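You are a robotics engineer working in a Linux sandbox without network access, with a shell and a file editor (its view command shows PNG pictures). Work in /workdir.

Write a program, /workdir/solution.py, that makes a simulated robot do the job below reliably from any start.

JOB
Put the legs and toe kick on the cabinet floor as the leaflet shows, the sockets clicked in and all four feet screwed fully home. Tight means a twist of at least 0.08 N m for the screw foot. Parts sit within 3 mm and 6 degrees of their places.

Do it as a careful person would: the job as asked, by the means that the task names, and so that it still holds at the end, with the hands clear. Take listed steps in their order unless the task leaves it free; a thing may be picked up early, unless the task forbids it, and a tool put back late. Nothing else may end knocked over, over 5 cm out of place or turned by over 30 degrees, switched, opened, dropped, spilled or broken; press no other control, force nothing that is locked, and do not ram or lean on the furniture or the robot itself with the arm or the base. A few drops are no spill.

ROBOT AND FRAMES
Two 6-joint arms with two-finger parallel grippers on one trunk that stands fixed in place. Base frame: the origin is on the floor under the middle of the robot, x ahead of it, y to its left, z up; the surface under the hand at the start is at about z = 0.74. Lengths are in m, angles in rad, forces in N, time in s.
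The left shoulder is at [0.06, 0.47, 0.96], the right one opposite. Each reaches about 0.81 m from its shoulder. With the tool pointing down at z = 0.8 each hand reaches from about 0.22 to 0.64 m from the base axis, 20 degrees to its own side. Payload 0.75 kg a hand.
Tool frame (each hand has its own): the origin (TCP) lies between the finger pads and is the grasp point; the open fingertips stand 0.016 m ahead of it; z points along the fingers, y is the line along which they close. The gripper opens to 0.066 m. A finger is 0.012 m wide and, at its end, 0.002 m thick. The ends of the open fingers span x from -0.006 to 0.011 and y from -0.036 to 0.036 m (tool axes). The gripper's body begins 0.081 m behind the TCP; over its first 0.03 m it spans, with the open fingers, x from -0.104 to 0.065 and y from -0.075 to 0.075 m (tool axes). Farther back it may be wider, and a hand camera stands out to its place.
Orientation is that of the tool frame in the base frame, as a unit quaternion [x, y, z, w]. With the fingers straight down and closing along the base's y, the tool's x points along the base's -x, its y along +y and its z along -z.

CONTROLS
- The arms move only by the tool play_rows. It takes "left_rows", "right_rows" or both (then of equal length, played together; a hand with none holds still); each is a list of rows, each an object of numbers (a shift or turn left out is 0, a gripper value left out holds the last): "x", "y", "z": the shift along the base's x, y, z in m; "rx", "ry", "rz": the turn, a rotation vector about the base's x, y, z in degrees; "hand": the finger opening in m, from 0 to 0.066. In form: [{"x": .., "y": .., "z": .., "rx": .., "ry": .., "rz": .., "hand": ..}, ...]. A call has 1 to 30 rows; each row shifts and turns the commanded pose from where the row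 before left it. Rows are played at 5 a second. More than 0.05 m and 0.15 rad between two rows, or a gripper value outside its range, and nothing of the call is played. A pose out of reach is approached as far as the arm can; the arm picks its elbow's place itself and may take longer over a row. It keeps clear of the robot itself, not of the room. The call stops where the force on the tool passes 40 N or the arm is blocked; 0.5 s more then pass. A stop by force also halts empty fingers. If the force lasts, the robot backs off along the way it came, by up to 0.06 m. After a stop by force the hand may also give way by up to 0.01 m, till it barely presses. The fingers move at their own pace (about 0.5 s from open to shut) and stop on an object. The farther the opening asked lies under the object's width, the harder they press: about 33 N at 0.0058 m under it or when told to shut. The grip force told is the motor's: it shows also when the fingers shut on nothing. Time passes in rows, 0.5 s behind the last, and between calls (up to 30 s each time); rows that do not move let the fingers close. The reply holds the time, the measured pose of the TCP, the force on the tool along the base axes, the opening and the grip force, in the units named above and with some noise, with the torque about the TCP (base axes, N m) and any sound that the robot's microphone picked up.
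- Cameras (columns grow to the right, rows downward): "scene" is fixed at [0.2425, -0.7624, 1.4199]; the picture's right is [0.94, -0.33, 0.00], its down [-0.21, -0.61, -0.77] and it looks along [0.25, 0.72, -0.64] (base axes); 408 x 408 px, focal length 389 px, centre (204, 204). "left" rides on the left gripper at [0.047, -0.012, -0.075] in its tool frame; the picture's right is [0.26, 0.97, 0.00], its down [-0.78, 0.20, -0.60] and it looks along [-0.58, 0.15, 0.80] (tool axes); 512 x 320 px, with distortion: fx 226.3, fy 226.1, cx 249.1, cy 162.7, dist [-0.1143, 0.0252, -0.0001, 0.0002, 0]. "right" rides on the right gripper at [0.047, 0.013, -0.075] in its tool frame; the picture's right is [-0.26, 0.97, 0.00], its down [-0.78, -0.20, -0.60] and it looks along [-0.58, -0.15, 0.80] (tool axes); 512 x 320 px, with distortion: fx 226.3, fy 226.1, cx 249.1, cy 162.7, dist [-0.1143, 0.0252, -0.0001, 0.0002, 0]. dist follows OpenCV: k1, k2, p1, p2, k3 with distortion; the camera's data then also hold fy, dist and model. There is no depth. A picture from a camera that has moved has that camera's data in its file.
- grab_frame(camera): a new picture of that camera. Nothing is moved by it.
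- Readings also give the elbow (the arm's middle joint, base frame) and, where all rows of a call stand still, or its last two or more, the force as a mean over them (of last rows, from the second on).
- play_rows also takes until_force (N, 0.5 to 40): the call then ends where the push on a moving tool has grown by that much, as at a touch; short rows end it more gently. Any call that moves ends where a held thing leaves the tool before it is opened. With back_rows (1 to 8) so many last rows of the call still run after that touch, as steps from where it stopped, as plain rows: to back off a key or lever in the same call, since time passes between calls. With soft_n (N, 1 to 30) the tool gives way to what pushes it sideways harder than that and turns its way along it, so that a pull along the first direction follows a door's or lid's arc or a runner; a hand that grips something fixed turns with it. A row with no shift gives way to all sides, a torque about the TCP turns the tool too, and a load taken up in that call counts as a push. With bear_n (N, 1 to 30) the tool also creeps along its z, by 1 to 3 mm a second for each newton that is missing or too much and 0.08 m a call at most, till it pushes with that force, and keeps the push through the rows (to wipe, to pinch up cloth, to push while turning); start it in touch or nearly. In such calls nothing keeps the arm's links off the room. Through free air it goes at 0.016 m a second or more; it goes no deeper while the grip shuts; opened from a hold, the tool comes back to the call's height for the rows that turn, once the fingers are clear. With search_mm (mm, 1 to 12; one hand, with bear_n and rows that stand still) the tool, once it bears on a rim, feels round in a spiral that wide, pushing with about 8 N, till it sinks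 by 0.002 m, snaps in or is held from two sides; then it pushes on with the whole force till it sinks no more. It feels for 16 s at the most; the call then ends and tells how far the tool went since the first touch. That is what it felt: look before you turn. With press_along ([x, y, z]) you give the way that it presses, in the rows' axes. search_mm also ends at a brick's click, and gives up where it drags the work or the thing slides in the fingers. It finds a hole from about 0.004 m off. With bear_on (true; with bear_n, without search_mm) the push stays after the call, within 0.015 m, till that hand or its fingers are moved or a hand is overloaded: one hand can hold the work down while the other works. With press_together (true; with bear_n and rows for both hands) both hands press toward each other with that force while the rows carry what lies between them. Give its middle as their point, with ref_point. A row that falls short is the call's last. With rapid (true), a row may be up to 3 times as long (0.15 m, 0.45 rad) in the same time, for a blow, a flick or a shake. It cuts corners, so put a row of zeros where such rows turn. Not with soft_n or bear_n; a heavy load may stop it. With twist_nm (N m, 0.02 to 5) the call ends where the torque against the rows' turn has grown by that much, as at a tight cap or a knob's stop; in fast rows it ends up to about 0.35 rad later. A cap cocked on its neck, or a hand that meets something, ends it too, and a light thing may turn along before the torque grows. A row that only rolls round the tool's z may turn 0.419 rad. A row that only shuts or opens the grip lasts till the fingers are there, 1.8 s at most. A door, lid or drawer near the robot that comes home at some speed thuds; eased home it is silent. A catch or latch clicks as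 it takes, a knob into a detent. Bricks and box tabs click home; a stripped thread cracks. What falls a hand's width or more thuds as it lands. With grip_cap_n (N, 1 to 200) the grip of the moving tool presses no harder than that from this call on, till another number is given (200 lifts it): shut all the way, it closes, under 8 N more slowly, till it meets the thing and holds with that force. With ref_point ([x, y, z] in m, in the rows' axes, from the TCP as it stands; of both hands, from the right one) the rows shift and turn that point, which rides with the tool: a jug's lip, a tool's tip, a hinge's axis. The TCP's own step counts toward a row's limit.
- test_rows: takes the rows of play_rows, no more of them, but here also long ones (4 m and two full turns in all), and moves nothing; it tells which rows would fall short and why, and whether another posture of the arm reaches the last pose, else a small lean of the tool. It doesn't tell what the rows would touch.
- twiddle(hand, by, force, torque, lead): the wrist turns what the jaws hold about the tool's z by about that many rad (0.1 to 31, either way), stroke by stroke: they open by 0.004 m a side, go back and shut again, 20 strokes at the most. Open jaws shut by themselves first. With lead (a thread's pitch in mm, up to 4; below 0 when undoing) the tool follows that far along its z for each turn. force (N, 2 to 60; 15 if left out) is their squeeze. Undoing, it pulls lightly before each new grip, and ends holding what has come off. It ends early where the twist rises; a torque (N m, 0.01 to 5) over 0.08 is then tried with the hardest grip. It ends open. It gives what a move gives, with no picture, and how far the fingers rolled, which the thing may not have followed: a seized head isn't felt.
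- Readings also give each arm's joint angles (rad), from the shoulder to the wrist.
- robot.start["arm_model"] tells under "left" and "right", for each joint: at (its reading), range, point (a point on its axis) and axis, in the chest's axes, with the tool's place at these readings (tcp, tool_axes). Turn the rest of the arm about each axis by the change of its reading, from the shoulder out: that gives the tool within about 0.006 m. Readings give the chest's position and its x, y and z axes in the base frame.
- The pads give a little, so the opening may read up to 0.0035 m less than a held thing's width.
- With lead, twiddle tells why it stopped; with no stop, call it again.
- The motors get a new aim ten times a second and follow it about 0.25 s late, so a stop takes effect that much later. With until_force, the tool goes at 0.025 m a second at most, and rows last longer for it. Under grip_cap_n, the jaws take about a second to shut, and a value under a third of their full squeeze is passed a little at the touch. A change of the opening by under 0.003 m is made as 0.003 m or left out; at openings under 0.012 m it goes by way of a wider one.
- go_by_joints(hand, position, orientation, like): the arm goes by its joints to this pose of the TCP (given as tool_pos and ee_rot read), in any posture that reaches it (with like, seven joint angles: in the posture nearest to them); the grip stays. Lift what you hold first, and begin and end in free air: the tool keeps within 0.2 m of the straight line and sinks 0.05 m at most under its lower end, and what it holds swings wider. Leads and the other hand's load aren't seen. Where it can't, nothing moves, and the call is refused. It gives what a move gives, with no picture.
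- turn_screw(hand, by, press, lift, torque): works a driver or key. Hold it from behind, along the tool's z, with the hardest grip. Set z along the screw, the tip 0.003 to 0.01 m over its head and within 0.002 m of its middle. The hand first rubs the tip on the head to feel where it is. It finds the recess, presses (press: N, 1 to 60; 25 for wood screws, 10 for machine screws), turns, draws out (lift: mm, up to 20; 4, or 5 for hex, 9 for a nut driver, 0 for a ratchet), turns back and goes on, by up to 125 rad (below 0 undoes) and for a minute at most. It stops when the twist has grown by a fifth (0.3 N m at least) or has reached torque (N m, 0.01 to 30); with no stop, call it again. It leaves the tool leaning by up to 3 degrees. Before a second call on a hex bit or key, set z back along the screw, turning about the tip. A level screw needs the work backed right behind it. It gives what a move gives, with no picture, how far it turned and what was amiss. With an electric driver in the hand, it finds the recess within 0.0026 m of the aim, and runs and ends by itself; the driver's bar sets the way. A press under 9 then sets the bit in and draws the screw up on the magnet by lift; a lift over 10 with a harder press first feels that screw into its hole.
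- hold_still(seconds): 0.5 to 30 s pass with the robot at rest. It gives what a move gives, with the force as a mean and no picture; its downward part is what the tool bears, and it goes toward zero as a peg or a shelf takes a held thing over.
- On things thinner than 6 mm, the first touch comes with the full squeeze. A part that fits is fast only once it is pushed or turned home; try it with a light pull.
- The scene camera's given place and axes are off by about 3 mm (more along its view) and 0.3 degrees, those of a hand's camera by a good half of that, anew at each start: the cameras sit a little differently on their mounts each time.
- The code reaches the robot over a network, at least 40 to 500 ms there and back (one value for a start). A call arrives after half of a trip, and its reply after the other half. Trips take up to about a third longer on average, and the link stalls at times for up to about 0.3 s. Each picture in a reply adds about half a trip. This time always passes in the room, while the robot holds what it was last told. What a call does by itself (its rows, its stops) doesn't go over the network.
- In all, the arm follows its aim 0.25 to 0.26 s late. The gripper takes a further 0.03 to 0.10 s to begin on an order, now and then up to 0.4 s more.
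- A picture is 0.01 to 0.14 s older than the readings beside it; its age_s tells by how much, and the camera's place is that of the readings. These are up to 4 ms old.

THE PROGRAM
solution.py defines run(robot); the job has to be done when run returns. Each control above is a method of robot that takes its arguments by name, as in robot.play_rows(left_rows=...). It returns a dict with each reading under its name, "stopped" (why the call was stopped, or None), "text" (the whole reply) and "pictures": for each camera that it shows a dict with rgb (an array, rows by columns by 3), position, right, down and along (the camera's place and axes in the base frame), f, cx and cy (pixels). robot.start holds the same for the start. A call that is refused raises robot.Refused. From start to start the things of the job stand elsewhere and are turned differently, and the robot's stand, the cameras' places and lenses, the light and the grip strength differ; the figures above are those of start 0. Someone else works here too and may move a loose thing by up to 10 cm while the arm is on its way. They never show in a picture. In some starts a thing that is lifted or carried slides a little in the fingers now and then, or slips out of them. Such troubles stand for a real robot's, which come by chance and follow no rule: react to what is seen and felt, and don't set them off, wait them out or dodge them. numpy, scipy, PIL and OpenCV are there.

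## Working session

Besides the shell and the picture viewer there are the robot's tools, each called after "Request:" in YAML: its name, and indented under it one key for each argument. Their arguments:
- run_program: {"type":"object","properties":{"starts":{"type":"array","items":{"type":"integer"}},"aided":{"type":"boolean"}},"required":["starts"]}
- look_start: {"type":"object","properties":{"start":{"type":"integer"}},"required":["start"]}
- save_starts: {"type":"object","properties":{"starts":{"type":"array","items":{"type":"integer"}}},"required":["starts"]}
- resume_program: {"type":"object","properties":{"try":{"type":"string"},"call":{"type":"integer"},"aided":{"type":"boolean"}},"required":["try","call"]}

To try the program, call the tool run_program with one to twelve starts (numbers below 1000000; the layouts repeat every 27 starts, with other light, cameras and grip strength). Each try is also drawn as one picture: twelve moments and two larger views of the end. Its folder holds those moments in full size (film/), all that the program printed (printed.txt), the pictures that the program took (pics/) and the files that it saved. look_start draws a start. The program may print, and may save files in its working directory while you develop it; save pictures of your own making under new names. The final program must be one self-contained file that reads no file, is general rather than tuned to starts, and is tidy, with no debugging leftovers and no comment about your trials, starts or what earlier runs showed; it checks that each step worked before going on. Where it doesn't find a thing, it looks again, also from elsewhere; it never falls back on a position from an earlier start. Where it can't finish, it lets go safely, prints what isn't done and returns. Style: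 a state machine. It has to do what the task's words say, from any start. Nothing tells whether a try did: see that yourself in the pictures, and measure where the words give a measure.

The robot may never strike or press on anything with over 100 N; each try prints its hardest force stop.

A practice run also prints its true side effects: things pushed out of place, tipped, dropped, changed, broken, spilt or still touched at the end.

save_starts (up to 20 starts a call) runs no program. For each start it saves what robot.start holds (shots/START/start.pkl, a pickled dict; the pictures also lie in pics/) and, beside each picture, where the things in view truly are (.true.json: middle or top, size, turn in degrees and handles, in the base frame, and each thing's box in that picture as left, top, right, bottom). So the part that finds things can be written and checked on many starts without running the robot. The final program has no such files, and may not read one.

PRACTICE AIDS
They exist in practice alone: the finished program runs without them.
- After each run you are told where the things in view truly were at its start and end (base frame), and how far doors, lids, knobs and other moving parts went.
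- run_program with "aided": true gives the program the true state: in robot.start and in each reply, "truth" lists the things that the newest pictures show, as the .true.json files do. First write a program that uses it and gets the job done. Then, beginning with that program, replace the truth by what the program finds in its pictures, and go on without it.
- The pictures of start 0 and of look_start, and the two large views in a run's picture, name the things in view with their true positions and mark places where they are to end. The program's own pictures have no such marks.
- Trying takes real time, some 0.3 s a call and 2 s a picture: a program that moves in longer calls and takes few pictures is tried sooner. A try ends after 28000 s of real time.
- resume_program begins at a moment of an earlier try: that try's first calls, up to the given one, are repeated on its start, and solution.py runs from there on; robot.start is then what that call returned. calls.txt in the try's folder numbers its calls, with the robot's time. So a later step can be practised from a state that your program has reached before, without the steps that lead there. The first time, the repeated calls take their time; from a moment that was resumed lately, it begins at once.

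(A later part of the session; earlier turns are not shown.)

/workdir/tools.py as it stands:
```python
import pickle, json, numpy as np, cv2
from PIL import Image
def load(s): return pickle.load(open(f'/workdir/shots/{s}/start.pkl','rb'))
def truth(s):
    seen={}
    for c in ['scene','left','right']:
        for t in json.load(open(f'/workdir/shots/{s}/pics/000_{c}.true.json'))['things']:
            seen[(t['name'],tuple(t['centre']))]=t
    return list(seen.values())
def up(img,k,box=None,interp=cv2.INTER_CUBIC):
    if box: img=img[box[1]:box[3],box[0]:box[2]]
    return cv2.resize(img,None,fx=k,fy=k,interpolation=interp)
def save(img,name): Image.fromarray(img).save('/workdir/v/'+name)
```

View /workdir/v/a.png

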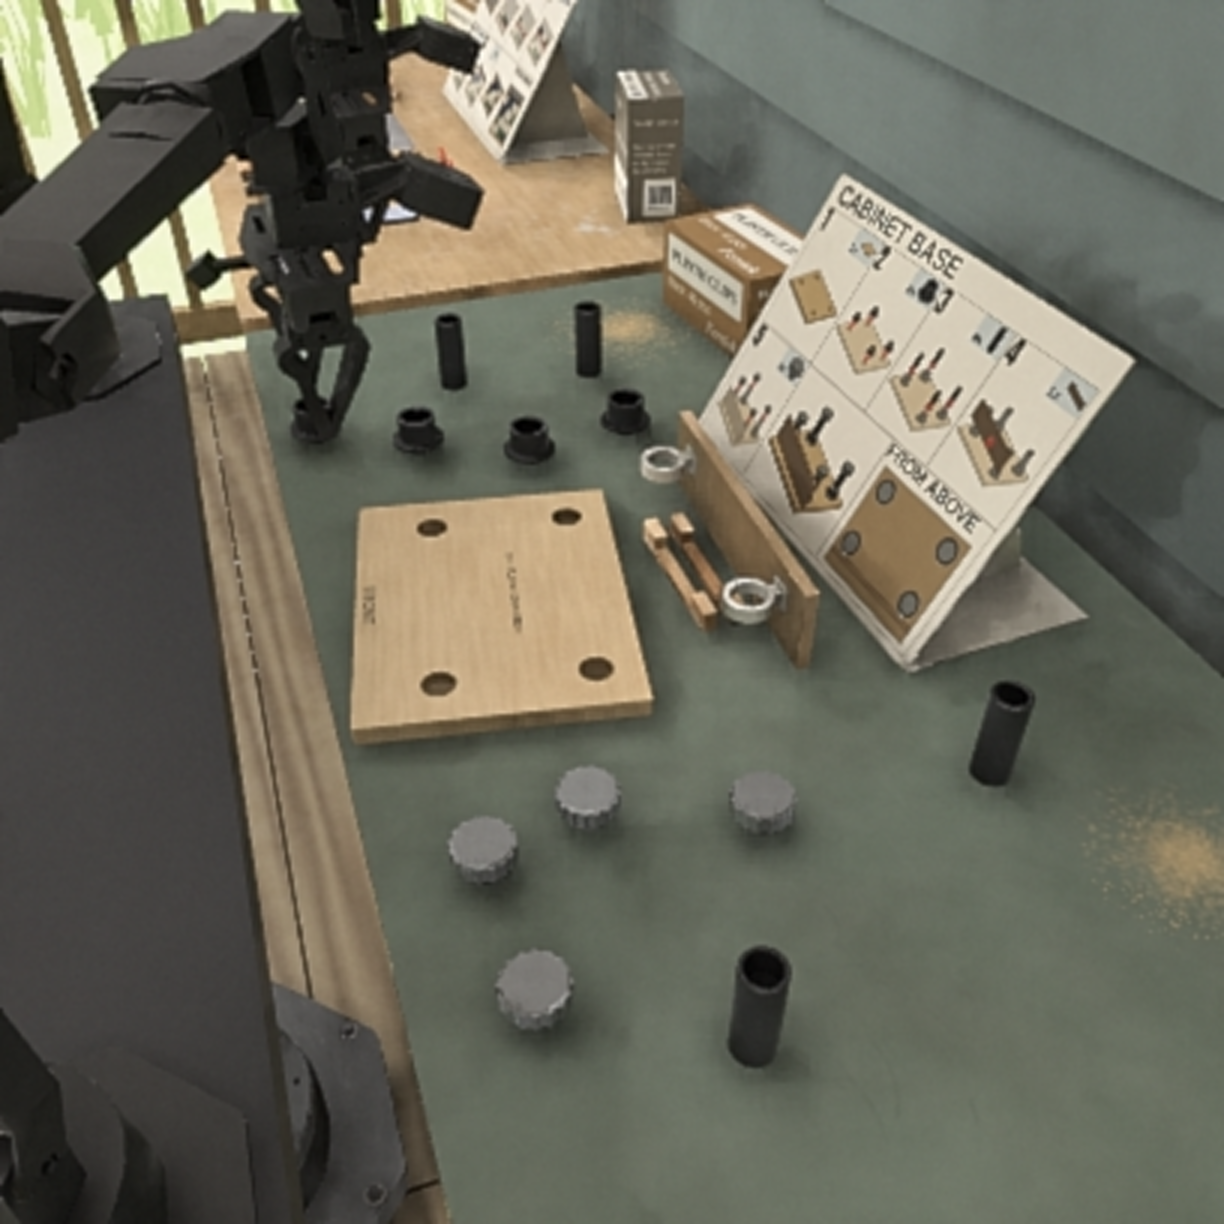

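View /workdir/v/b.png

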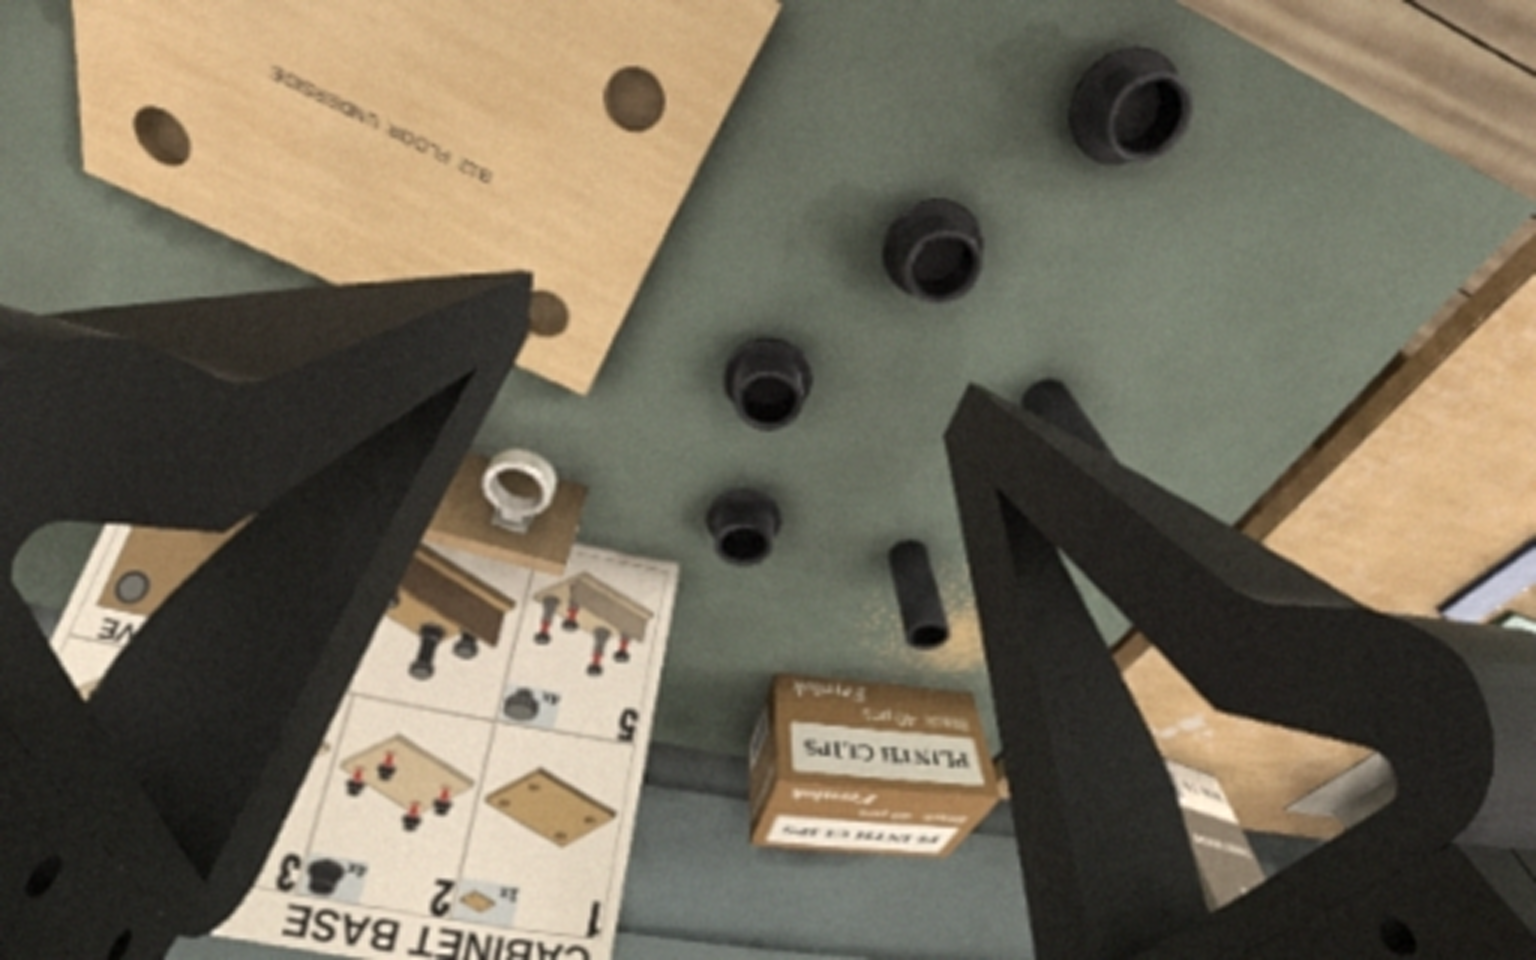

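View /workdir/v/c.png

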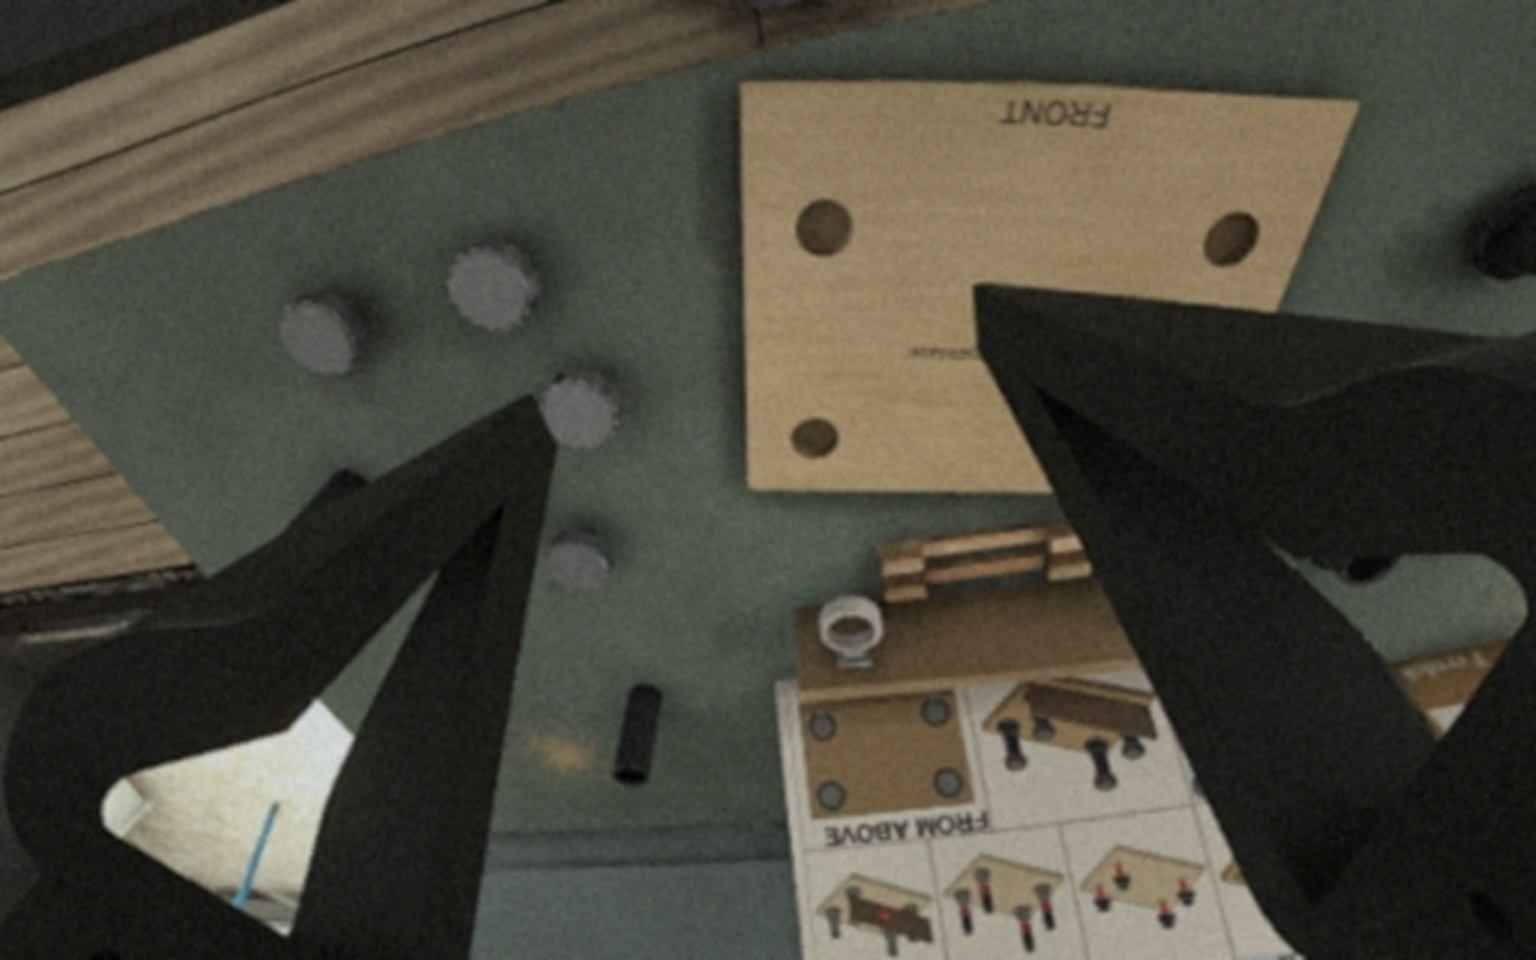

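```bash
cd /workdir; python3 -c "
from tools import *
for k in range(3):
    ims=[load(s)['pictures']['scene']['rgb'] for s in range(9*k,9*k+9)]
    g=np.vstack([np.hstack(ims[i*3:i*3+3]) for i in range(3)])
    save(up(g,1.3),f'g{k}.png')
for s in range(28):
    T=truth(s); st=load(s)
    print(s, 'L',st['left_tool_pos'],'R',st['right_tool_pos'], 'chest', st['chest position'], np.round(st['pictures']['scene']['position'],2), st['pictures']['scene']['f'])
    for n in ['cabinet floor','toe kick','leg socket','cabinet leg','screw foot']:
        ts=[t for t in T if t['name']==n]
        print('   ',n,[(t['centre'][0],t['centre'][1])+((t['yaw'],) if n in('cabinet floor','toe kick') else ()) for t in ts], set((tuple(t['size']),tuple(t['foot_top_z']),t['tilt']) for t in ts))
    print('   ',set(t['name'] for t in T)-set(['cabinet floor','toe kick','leg socket','cabinet leg','screw foot']))
"
```

```text
0 L [0.3603, 0.2131, 1.0511] R [0.2806, -0.0733, 1.0467] chest [0.0001, -0.0001, 0.9601] [ 0.24 -0.76  1.42] 389.2
    cabinet floor [(0.408, 0.037, -101.0)] {((0.304, 0.24, 0.018), (0.74, 0.758), 0)}
    toe kick [(0.617, 0.027, 88.0)] {((0.304, 0.064, 0.082), (0.74, 0.822), 0)}
    leg socket [(0.403, 0.329), (0.627, 0.292), (0.302, 0.388), (0.511, 0.27)] {((0.056, 0.056, 0.041), (0.74, 0.781), 0)}
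    cabinet leg [(0.629, 0.429), (0.47, 0.452), (0.721, -0.28), (0.453, -0.429)] {((0.032, 0.032, 0.085), (0.74, 0.825), 0)}
    screw foot [(0.532, -0.268), (0.332, -0.361), (0.413, -0.222), (0.329, -0.244)] {((0.048, 0.048, 0.034), (0.74, 0.774), 0)}
    set()
1 L [0.3123, 0.1667, 1.0503] R [0.3277, -0.135, 1.0588] chest [0.0002, -0.0001, 0.96] [ 0.24 -0.48  1.66] 362.7
    cabinet floor [(0.411, 0.032, -94.0)] {((0.304, 0.24, 0.018), (0.74, 0.758), 0)}
    toe kick [(0.621, 0.02, -90.0)] {((0.304, 0.064, 0.082), (0.74, 0.822), 0)}
    leg socket [(0.353, 0.32), (0.402, 0.449), (0.549, 0.245), (0.678, 0.31)] {((0.056, 0.056, 0.041), (0.74, 0.781), 0)}
    cabinet leg [(0.43, 0.315), (0.7, 0.186), (0.364, -0.226), (0.612, -0.189)] {((0.032, 0.032, 0.085), (0.74, 0.825), 0)}
    screw foot [(0.38, -0.36), (0.463, -0.224), (0.298, -0.313), (0.539, -0.234)] {((0.048, 0.048, 0.034), (0.74, 0.774), 0)}
    set()
2 L [0.3338, 0.1181, 0.9783] R [0.317, -0.1582, 1.027] chest [0.0, 0.0001, 0.96] [ 0.32 -0.83  1.51] 412.2
    cabinet floor [(0.465, -0.06, -93.0)] {((0.304, 0.24, 0.018), (0.74, 0.758), 0)}
    toe kick [(0.671, -0.13, -90.0)] {((0.304, 0.064, 0.082), (0.74, 0.822), 0)}
    leg socket [(0.552, 0.34), (0.363, 0.185), (0.405, 0.309), (0.48, 0.213)] {((0.056, 0.056, 0.041), (0.74, 0.781), 0)}
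    cabinet leg [(0.638, 0.159), (0.705, 0.171), (0.642, -0.373), (0.581, -0.427)] {((0.032, 0.032, 0.085), (0.74, 0.825), 0)}
    screw foot [(0.457, -0.454), (0.478, -0.3), (0.666, -0.523), (0.397, -0.279)] {((0.048, 0.048, 0.034), (0.74, 0.774), 0)}
    set()
3 L [0.3668, 0.2015, 1.0422] R [0.3418, -0.0914, 0.9876] chest [-0.0, -0.0, 0.96] [-0.41  0.95  2.07] 560.5
    cabinet floor [(0.399, 0.023, -89.0)] {((0.304, 0.24, 0.018), (0.74, 0.758), 0)}
    toe kick [(0.621, 0.02, -90.0)] {((0.304, 0.064, 0.082), (0.74, 0.822), 0)}
    leg socket [(0.326, 0.276), (0.382, 0.38), (0.517, 0.239), (0.467, 0.447)] {((0.056, 0.056, 0.041), (0.74, 0.781), 0)}
    cabinet leg [(0.509, 0.34), (0.619, 0.395), (0.472, -0.265), (0.339, -0.303)] {((0.032, 0.032, 0.085), (0.74, 0.825), 0)}
    screw foot [(0.335, -0.207), (0.552, -0.348), (0.465, -0.2), (0.474, -0.349)] {((0.048, 0.048, 0.034), (0.74, 0.774), 0)}
    set()
4 L [0.3456, 0.0755, 0.9875] R [0.3746, -0.1857, 1.0006] chest [0.0, -0.0001, 0.96] [ 0.08 -0.79  1.95] 550.3
    cabinet floor [(0.411, -0.057, 4.0)] {((0.304, 0.24, 0.018), (0.74, 0.758), 0)}
    toe kick [(0.629, -0.038, 92.0)] {((0.304, 0.064, 0.082), (0.74, 0.822), 0)}
    leg socket [(0.62, 0.177), (0.368, 0.321), (0.587, 0.421), (0.341, 0.226)] {((0.056, 0.056, 0.041), (0.74, 0.781), 0)}
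    cabinet leg [(0.471, 0.178), (0.484, 0.243), (0.344, -0.248), (0.689, -0.353)] {((0.032, 0.032, 0.085), (0.74, 0.825), 0)}
    screw foot [(0.46, -0.286), (0.282, -0.38), (0.592, -0.441), (0.388, -0.416)] {((0.048, 0.048, 0.034), (0.74, 0.774), 0)}
    set()
5 L [0.2779, 0.0836, 1.0812] R [0.3902, -0.2131, 0.9891] chest [-0.0, -0.0, 0.9599] [-0.25 -1.05  1.97] 560.5
    cabinet floor [(0.417, -0.014, -86.0)] {((0.304, 0.24, 0.018), (0.74, 0.758), 0)}
    toe kick [(0.621, 0.02, -90.0)] {((0.304, 0.064, 0.082), (0.74, 0.822), 0)}
    leg socket [(0.618, 0.293), (0.408, 0.395), (0.578, 0.446), (0.459, 0.222)] {((0.056, 0.056, 0.041), (0.74, 0.781), 0)}
    cabinet leg [(0.422, 0.308), (0.542, 0.266), (0.447, -0.251), (0.538, -0.222)] {((0.032, 0.032, 0.085), (0.74, 0.825), 0)}
    screw foot [(0.642, -0.258), (0.617, -0.341), (0.36, -0.319), (0.35, -0.237)] {((0.048, 0.048, 0.034), (0.74, 0.774), 0)}
    set()
6 L [0.3464, 0.0743, 1.0117] R [0.413, -0.3643, 0.9858] chest [0.0, -0.0001, 0.96] [-0.8   1.41  2.06] 560.5
    cabinet floor [(0.41, -0.066, -89.0)] {((0.304, 0.24, 0.018), (0.74, 0.758), 0)}
    toe kick [(0.621, -0.08, -90.0)] {((0.304, 0.064, 0.082), (0.74, 0.822), 0)}
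    leg socket [(0.588, 0.229), (0.578, 0.321), (0.462, 0.192), (0.353, 0.277)] {((0.056, 0.056, 0.041), (0.74, 0.781), 0)}
    cabinet leg [(0.591, 0.113), (0.659, 0.175), (0.296, -0.392), (0.383, -0.325)] {((0.032, 0.032, 0.085), (0.74, 0.825), 0)}
    screw foot [(0.646, -0.366), (0.527, -0.294), (0.375, -0.523), (0.518, -0.374)] {((0.048, 0.048, 0.034), (0.74, 0.774), 0)}
    set()
7 L [0.2878, 0.0389, 1.0477] R [0.366, -0.3249, 1.035] chest [-0.0001, -0.0001, 0.96] [0.18 0.92 1.7 ] 559.3
    cabinet floor [(0.421, -0.152, -87.0)] {((0.304, 0.24, 0.018), (0.74, 0.758), 0)}
    toe kick [(0.621, -0.13, -90.0)] {((0.304, 0.064, 0.082), (0.74, 0.822), 0)}
    leg socket [(0.322, 0.095), (0.624, 0.233), (0.369, 0.226), (0.281, 0.227)] {((0.056, 0.056, 0.041), (0.74, 0.781), 0)}
    cabinet leg [(0.509, 0.063), (0.419, 0.076), (0.621, -0.412), (0.397, -0.418)] {((0.032, 0.032, 0.085), (0.74, 0.825), 0)}
    screw foot [(0.325, -0.383), (0.641, -0.336), (0.556, -0.377), (0.511, -0.52)] {((0.048, 0.048, 0.034), (0.74, 0.774), 0)}
    set()
8 L [0.3883, 0.2429, 1.0559] R [0.3455, -0.0771, 1.001] chest [-0.0001, 0.0001, 0.96] [-0.21 -0.83  2.26] 560.5
    cabinet floor [(0.462, 0.031, -90.0)] {((0.304, 0.24, 0.018), (0.74, 0.758), 0)}
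    toe kick [(0.662, 0.107, 98.0)] {((0.304, 0.064, 0.082), (0.74, 0.822), 0)}
    leg socket [(0.386, 0.252), (0.496, 0.45), (0.479, 0.258), (0.396, 0.407)] {((0.056, 0.056, 0.041), (0.74, 0.781), 0)}
    cabinet leg [(0.621, 0.372), (0.56, 0.278), (0.486, -0.169), (0.616, -0.248)] {((0.032, 0.032, 0.085), (0.74, 0.825), 0)}
    screw foot [(0.418, -0.178), (0.474, -0.284), (0.36, -0.277), (0.584, -0.423)] {((0.048, 0.048, 0.034), (0.74, 0.774), 0)}
    set()
9 L [0.3231, 0.1462, 1.0289] R [0.3152, -0.1625, 1.0631] chest [0.0002, 0.0001, 0.9598] [ 0.31 -0.84  1.39] 402.4
    cabinet floor [(0.425, -0.055, -88.0)] {((0.304, 0.24, 0.018), (0.74, 0.758), 0)}
    toe kick [(0.621, -0.08, -90.0)] {((0.304, 0.064, 0.082), (0.74, 0.822), 0)}
    leg socket [(0.409, 0.276), (0.313, 0.247), (0.618, 0.19), (0.512, 0.341)] {((0.056, 0.056, 0.041), (0.74, 0.781), 0)}
    cabinet leg [(0.486, 0.17), (0.405, 0.147), (0.588, -0.304), (0.429, -0.427)] {((0.032, 0.032, 0.085), (0.74, 0.825), 0)}
    screw foot [(0.56, -0.414), (0.335, -0.443), (0.456, -0.287), (0.343, -0.279)] {((0.048, 0.048, 0.034), (0.74, 0.774), 0)}
    set()
10 L [0.4145, 0.291, 1.0035] R [0.3387, -0.1029, 0.9828] chest [-0.0001, -0.0001, 0.9598] [ 0.28 -0.79  1.4 ] 435.5
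    cabinet floor [(0.47, 0.07, -90.0)] {((0.304, 0.24, 0.018), (0.74, 0.758), 0)}
    toe kick [(0.671, 0.07, -90.0)] {((0.304, 0.064, 0.082), (0.74, 0.822), 0)}
    leg socket [(0.391, 0.474), (0.357, 0.352), (0.577, 0.418), (0.636, 0.292)] {((0.056, 0.056, 0.041), (0.74, 0.781), 0)}
    cabinet leg [(0.434, 0.349), (0.471, 0.282), (0.633, -0.119), (0.422, -0.114)] {((0.032, 0.032, 0.085), (0.74, 0.825), 0)}
    screw foot [(0.44, -0.197), (0.48, -0.388), (0.412, -0.314), (0.561, -0.266)] {((0.048, 0.048, 0.034), (0.74, 0.774), 0)}
    set()
11 L [0.3435, 0.0855, 0.9879] R [0.3655, -0.2034, 1.0234] chest [-0.0001, 0.0001, 0.9601] [0.12 0.46 1.64] 429.0
    cabinet floor [(0.416, -0.05, -87.0)] {((0.304, 0.24, 0.018), (0.74, 0.758), 0)}
    toe kick [(0.621, -0.08, -90.0)] {((0.304, 0.064, 0.082), (0.74, 0.822), 0)}
    leg socket [(0.473, 0.363), (0.311, 0.302), (0.551, 0.231), (0.663, 0.132)] {((0.056, 0.056, 0.041), (0.74, 0.781), 0)}
    cabinet leg [(0.688, -0.146), (0.445, 0.232), (0.552, -0.287), (0.445, -0.312)] {((0.032, 0.032, 0.085), (0.74, 0.825), 0)}
    screw foot [(0.555, -0.471), (0.307, -0.361), (0.43, -0.521), (0.424, -0.39)] {((0.048, 0.048, 0.034), (0.74, 0.774), 0)}
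    set()
12 L [0.3538, 0.2238, 1.061] R [0.3452, -0.0779, 1.0168] chest [0.0, 0.0001, 0.9601] [-0.62  1.44  2.21] 560.5
    cabinet floor [(0.402, 0.027, -91.0)] {((0.304, 0.24, 0.018), (0.74, 0.758), 0)}
    toe kick [(0.587, -0.008, -90.0)] {((0.304, 0.064, 0.082), (0.74, 0.822), 0)}
    leg socket [(0.331, 0.268), (0.658, 0.314), (0.386, 0.424), (0.562, 0.324)] {((0.056, 0.056, 0.041), (0.74, 0.781), 0)}
    cabinet leg [(0.469, 0.373), (0.487, 0.229), (0.633, 0.209), (0.621, -0.307)] {((0.032, 0.032, 0.085), (0.74, 0.825), 0)}
    screw foot [(0.427, -0.214), (0.531, -0.396), (0.338, -0.324), (0.531, -0.268)] {((0.048, 0.048, 0.034), (0.74, 0.774), 0)}
    set()
13 L [0.3422, 0.2404, 1.0034] R [0.3445, -0.0809, 1.0189] chest [0.0002, 0.0002, 0.9599] [-0.44  1.13  1.98] 560.5
    cabinet floor [(0.423, 0.09, -84.0)] {((0.304, 0.24, 0.018), (0.74, 0.758), 0)}
    toe kick [(0.621, 0.07, -90.0)] {((0.304, 0.064, 0.082), (0.74, 0.822), 0)}
    leg socket [(0.379, 0.348), (0.578, 0.351), (0.511, 0.479), (0.389, 0.532)] {((0.056, 0.056, 0.041), (0.74, 0.781), 0)}
    cabinet leg [(0.381, 0.421), (0.65, 0.323), (0.418, -0.161), (0.51, -0.181)] {((0.032, 0.032, 0.085), (0.74, 0.825), 0)}
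    screw foot [(0.339, -0.15), (0.399, -0.246), (0.561, -0.261), (0.321, -0.217)] {((0.048, 0.048, 0.034), (0.74, 0.774), 0)}
    set()
14 L [0.3241, 0.1434, 1.0447] R [0.3757, -0.1837, 1.0104] chest [-0.0001, -0.0, 0.9599] [-0.52 -1.33  2.33] 560.5
    cabinet floor [(0.416, -0.041, -93.0)] {((0.304, 0.24, 0.018), (0.74, 0.758), 0)}
    toe kick [(0.621, -0.03, -90.0)] {((0.304, 0.064, 0.082), (0.74, 0.822), 0)}
    leg socket [(0.67, 0.337), (0.382, 0.394), (0.58, 0.189), (0.383, 0.272)] {((0.056, 0.056, 0.041), (0.74, 0.781), 0)}
    cabinet leg [(0.665, 0.255), (0.499, 0.407), (0.57, -0.319), (0.567, -0.239)] {((0.032, 0.032, 0.085), (0.74, 0.825), 0)}
    screw foot [(0.312, -0.336), (0.462, -0.27), (0.44, -0.369), (0.663, -0.332)] {((0.048, 0.048, 0.034), (0.74, 0.774), 0)}
    set()
15 L [0.3391, 0.1017, 0.9903] R [0.3647, -0.2039, 0.9912] chest [-0.0, 0.0, 0.9601] [-0.35 -0.87  2.15] 560.5
    cabinet floor [(0.47, -0.055, -101.0)] {((0.304, 0.24, 0.018), (0.74, 0.758), 0)}
    toe kick [(0.671, -0.08, -90.0)] {((0.304, 0.064, 0.082), (0.74, 0.822), 0)}
    leg socket [(0.338, 0.27), (0.511, 0.249), (0.618, 0.195), (0.669, 0.28)] {((0.056, 0.056, 0.041), (0.74, 0.781), 0)}
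    cabinet leg [(0.484, 0.177), (0.435, 0.387), (0.491, -0.401), (0.534, -0.339)] {((0.032, 0.032, 0.085), (0.74, 0.825), 0)}
    screw foot [(0.389, -0.296), (0.622, -0.373), (0.404, -0.386), (0.699, -0.333)] {((0.048, 0.048, 0.034), (0.74, 0.774), 0)}
    set()
16 L [0.3452, 0.0771, 1.0402] R [0.3143, -0.1637, 1.0699] chest [0.0001, 0.0001, 0.9602] [0.32 0.42 1.67] 375.7
    cabinet floor [(0.426, -0.073, -89.0)] {((0.304, 0.24, 0.018), (0.74, 0.758), 0)}
    toe kick [(0.621, -0.08, -90.0)] {((0.304, 0.064, 0.082), (0.74, 0.822), 0)}
    leg socket [(0.301, 0.162), (0.453, 0.286), (0.393, 0.193), (0.604, 0.203)] {((0.056, 0.056, 0.041), (0.74, 0.781), 0)}
    cabinet leg [(0.476, 0.208), (0.486, 0.13), (0.745, -0.327), (0.444, -0.299)] {((0.032, 0.032, 0.085), (0.74, 0.825), 0)}
    screw foot [(0.324, -0.335), (0.317, -0.521), (0.419, -0.389), (0.55, -0.404)] {((0.048, 0.048, 0.034), (0.74, 0.774), 0)}
    set()
17 L [0.3352, 0.115, 1.0105] R [0.3238, -0.1426, 0.9996] chest [-0.0, -0.0, 0.9601] [ 0.04 -0.81  1.97] 541.3
    cabinet floor [(0.485, -0.049, -91.0)] {((0.304, 0.24, 0.018), (0.74, 0.758), 0)}
    toe kick [(0.716, -0.093, -83.0)] {((0.304, 0.064, 0.082), (0.74, 0.822), 0)}
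    leg socket [(0.722, 0.288), (0.611, 0.384), (0.558, 0.209), (0.486, 0.405)] {((0.056, 0.056, 0.041), (0.74, 0.781), 0)}
    cabinet leg [(0.462, 0.164), (0.398, 0.169), (0.36, -0.461), (0.575, -0.341)] {((0.032, 0.032, 0.085), (0.74, 0.825), 0)}
    screw foot [(0.352, -0.331), (0.493, -0.295), (0.554, -0.47), (0.665, -0.45)] {((0.048, 0.048, 0.034), (0.74, 0.774), 0)}
    set()
18 L [0.281, 0.0749, 1.0534] R [0.3173, -0.1584, 1.0412] chest [-0.0001, 0.0, 0.96] [ 0.3  -0.82  1.5 ] 435.2
    cabinet floor [(0.421, -0.095, -96.0)] {((0.304, 0.24, 0.018), (0.74, 0.758), 0)}
    toe kick [(0.662, 0.181, -107.0)] {((0.304, 0.064, 0.082), (0.74, 0.822), 0)}
    leg socket [(0.326, 0.115), (0.324, 0.251), (0.43, 0.194), (0.417, 0.343)] {((0.056, 0.056, 0.041), (0.74, 0.781), 0)}
    cabinet leg [(0.511, 0.138), (0.543, 0.303), (0.604, -0.237), (0.5, -0.46)] {((0.032, 0.032, 0.085), (0.74, 0.825), 0)}
    screw foot [(0.612, -0.405), (0.348, -0.406), (0.335, -0.332), (0.6, -0.315)] {((0.048, 0.048, 0.034), (0.74, 0.774), 0)}
    set()
19 L [0.3367, 0.1096, 1.0174] R [0.3473, -0.2332, 1.0128] chest [0.0001, -0.0001, 0.9601] [-0.8   1.39  2.08] 560.5
    cabinet floor [(0.391, -0.079, -90.0)] {((0.304, 0.24, 0.018), (0.74, 0.758), 0)}
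    toe kick [(0.621, -0.08, -90.0)] {((0.304, 0.064, 0.082), (0.74, 0.822), 0)}
    leg socket [(0.317, 0.218), (0.365, 0.386), (0.509, 0.144), (0.462, 0.275)] {((0.056, 0.056, 0.041), (0.74, 0.781), 0)}
    cabinet leg [(0.6, 0.202), (0.378, 0.123), (0.296, -0.3), (0.343, -0.415)] {((0.032, 0.032, 0.085), (0.74, 0.825), 0)}
    screw foot [(0.472, -0.334), (0.39, -0.29), (0.539, -0.447), (0.555, -0.311)] {((0.048, 0.048, 0.034), (0.74, 0.774), 0)}
    set()
20 L [0.3307, 0.1266, 1.0246] R [0.3441, -0.2379, 1.0059] chest [-0.0001, 0.0, 0.9601] [ 0.21 -0.83  1.46] 387.1
    cabinet floor [(0.42, -0.08, -90.0)] {((0.304, 0.24, 0.018), (0.74, 0.758), 0)}
    toe kick [(0.621, -0.08, -90.0)] {((0.304, 0.064, 0.082), (0.74, 0.822), 0)}
    leg socket [(0.348, 0.152), (0.36, 0.277), (0.497, 0.148), (0.648, 0.195)] {((0.056, 0.056, 0.041), (0.74, 0.781), 0)}
    cabinet leg [(0.537, 0.221), (0.6, -0.289), (0.321, -0.312)] {((0.032, 0.032, 0.085), (0.74, 0.825), 0)}
    screw foot [(0.401, -0.364), (0.311, -0.509), (0.414, -0.293), (0.528, -0.323)] {((0.048, 0.048, 0.034), (0.74, 0.774), 0)}
    set()
21 L [0.33, 0.1301, 1.0031] R [0.3277, -0.1353, 1.0313] chest [0.0001, 0.0002, 0.9601] [0.01 0.84 1.88] 555.6
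    cabinet floor [(0.344, -0.004, -87.0)] {((0.304, 0.24, 0.018), (0.74, 0.758), 0)}
    toe kick [(0.611, -0.042, 93.0)] {((0.304, 0.064, 0.082), (0.74, 0.822), 0)}
    leg socket [(0.297, 0.418), (0.289, 0.217), (0.4, 0.394), (0.533, 0.188)] {((0.056, 0.056, 0.041), (0.74, 0.781), 0)}
    cabinet leg [(0.447, 0.191), (0.503, 0.282), (0.312, -0.362), (0.365, -0.218)] {((0.032, 0.032, 0.085), (0.74, 0.825), 0)}
    screw foot [(0.455, -0.214), (0.411, -0.302), (0.645, -0.254), (0.432, -0.412)] {((0.048, 0.048, 0.034), (0.74, 0.774), 0)}
    set()
22 L [0.3351, 0.1142, 0.9845] R [0.3036, -0.1821, 1.0755] chest [0.0001, 0.0, 0.9601] [ 0.28 -0.94  1.39] 459.3
    cabinet floor [(0.413, -0.048, -94.0)] {((0.304, 0.24, 0.018), (0.74, 0.758), 0)}
    toe kick [(0.621, -0.08, -90.0)] {((0.304, 0.064, 0.082), (0.74, 0.822), 0)}
    leg socket [(0.538, 0.317), (0.355, 0.338), (0.447, 0.308), (0.523, 0.224)] {((0.056, 0.056, 0.041), (0.74, 0.781), 0)}
    cabinet leg [(0.446, 0.236), (0.304, 0.197), (0.452, -0.521), (0.502, -0.255)] {((0.032, 0.032, 0.085), (0.74, 0.825), 0)}
    screw foot [(0.451, -0.326), (0.377, -0.405), (0.603, -0.298), (0.311, -0.254)] {((0.048, 0.048, 0.034), (0.74, 0.774), 0)}
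    set()
23 L [0.3254, 0.1397, 1.0636] R [0.2836, -0.0612, 1.0324] chest [-0.0, 0.0001, 0.9598] [0.32 0.84 1.37] 436.3
    cabinet floor [(0.399, -0.019, -94.0)] {((0.304, 0.24, 0.018), (0.74, 0.758), 0)}
    toe kick [(0.621, 0.02, -90.0)] {((0.304, 0.064, 0.082), (0.74, 0.822), 0)}
    leg socket [(0.617, 0.374), (0.324, 0.357), (0.519, 0.23), (0.519, 0.439)] {((0.056, 0.056, 0.041), (0.74, 0.781), 0)}
    cabinet leg [(0.508, 0.326), (0.641, 0.3), (0.661, -0.276), (0.56, -0.293)] {((0.032, 0.032, 0.085), (0.74, 0.825), 0)}
    screw foot [(0.356, -0.301), (0.506, -0.376), (0.6, -0.182), (0.489, -0.254)] {((0.048, 0.048, 0.034), (0.74, 0.774), 0)}
    set()
24 L [0.3345, 0.1163, 1.0474] R [0.3749, -0.1851, 1.0066] chest [0.0001, 0.0001, 0.9599] [0.24 0.78 1.41] 393.9
    cabinet floor [(0.413, -0.007, -86.0)] {((0.304, 0.24, 0.018), (0.74, 0.758), 0)}
    toe kick [(0.621, -0.03, -90.0)] {((0.304, 0.064, 0.082), (0.74, 0.822), 0)}
    leg socket [(0.548, 0.367), (0.357, 0.217), (0.374, 0.418), (0.322, 0.326)] {((0.056, 0.056, 0.041), (0.74, 0.781), 0)}
    cabinet leg [(0.529, 0.286), (0.688, 0.039), (0.489, -0.337), (0.585, -0.349)] {((0.032, 0.032, 0.085), (0.74, 0.825), 0)}
    screw foot [(0.337, -0.359), (0.559, -0.229), (0.463, -0.446), (0.426, -0.23)] {((0.048, 0.048, 0.034), (0.74, 0.774), 0)}
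    set()
25 L [0.285, 0.055, 1.08] R [0.397, -0.2742, 1.0578] chest [0.0001, -0.0001, 0.96] [ 0.22 -0.56  1.63] 384.8
    cabinet floor [(0.412, -0.08, -2.0)] {((0.304, 0.24, 0.018), (0.74, 0.758), 0)}
    toe kick [(0.621, -0.03, -90.0)] {((0.304, 0.064, 0.082), (0.74, 0.822), 0)}
    leg socket [(0.572, 0.223), (0.403, 0.385), (0.363, 0.272), (0.391, 0.11)] {((0.056, 0.056, 0.041), (0.74, 0.781), 0)}
    cabinet leg [(0.659, 0.268), (0.462, 0.268), (0.606, -0.232), (0.569, -0.431)] {((0.032, 0.032, 0.085), (0.74, 0.825), 0)}
    screw foot [(0.32, -0.3), (0.312, -0.4), (0.501, -0.297), (0.581, -0.319)] {((0.048, 0.048, 0.034), (0.74, 0.774), 0)}
    set()
26 L [0.3317, 0.1247, 1.0004] R [0.3002, -0.1879, 1.0828] chest [-0.0001, -0.0001, 0.96] [ 0.04 -1.14  1.63] 560.5
    cabinet floor [(0.406, -0.077, -92.0)] {((0.304, 0.24, 0.018), (0.74, 0.758), 0)}
    toe kick [(0.639, 0.01, 87.0)] {((0.304, 0.064, 0.082), (0.74, 0.822), 0)}
    leg socket [(0.464, 0.178), (0.372, 0.297), (0.724, 0.242), (0.536, 0.298)] {((0.056, 0.056, 0.041), (0.74, 0.781), 0)}
    cabinet leg [(0.312, 0.144), (0.371, 0.175), (0.613, -0.278), (0.535, -0.371)] {((0.032, 0.032, 0.085), (0.74, 0.825), 0)}
    screw foot [(0.398, -0.535), (0.407, -0.399), (0.486, -0.3), (0.345, -0.29)] {((0.048, 0.048, 0.034), (0.74, 0.774), 0)}
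    set()
27 L [0.3212, 0.151, 1.0476] R [0.3403, -0.0972, 1.032] chest [0.0, 0.0001, 0.9601] [-0.05  0.76  1.86] 526.5
    cabinet floor [(0.408, 0.037, -101.0)] {((0.304, 0.24, 0.018), (0.74, 0.758), 0)}
    toe kick [(0.617, 0.027, 88.0)] {((0.304, 0.064, 0.082), (0.74, 0.822), 0)}
    leg socket [(0.403, 0.329), (0.627, 0.292), (0.302, 0.388), (0.511, 0.27)] {((0.056, 0.056, 0.041), (0.74, 0.781), 0)}
    cabinet leg [(0.629, 0.429), (0.471, 0.452), (0.721, -0.281), (0.453, -0.429)] {((0.032, 0.032, 0.085), (0.74, 0.825), 0)}
    screw foot [(0.532, -0.268), (0.332, -0.361), (0.413, -0.222), (0.329, -0.244)] {((0.048, 0.048, 0.034), (0.74, 0.774), 0)}
    set()
```

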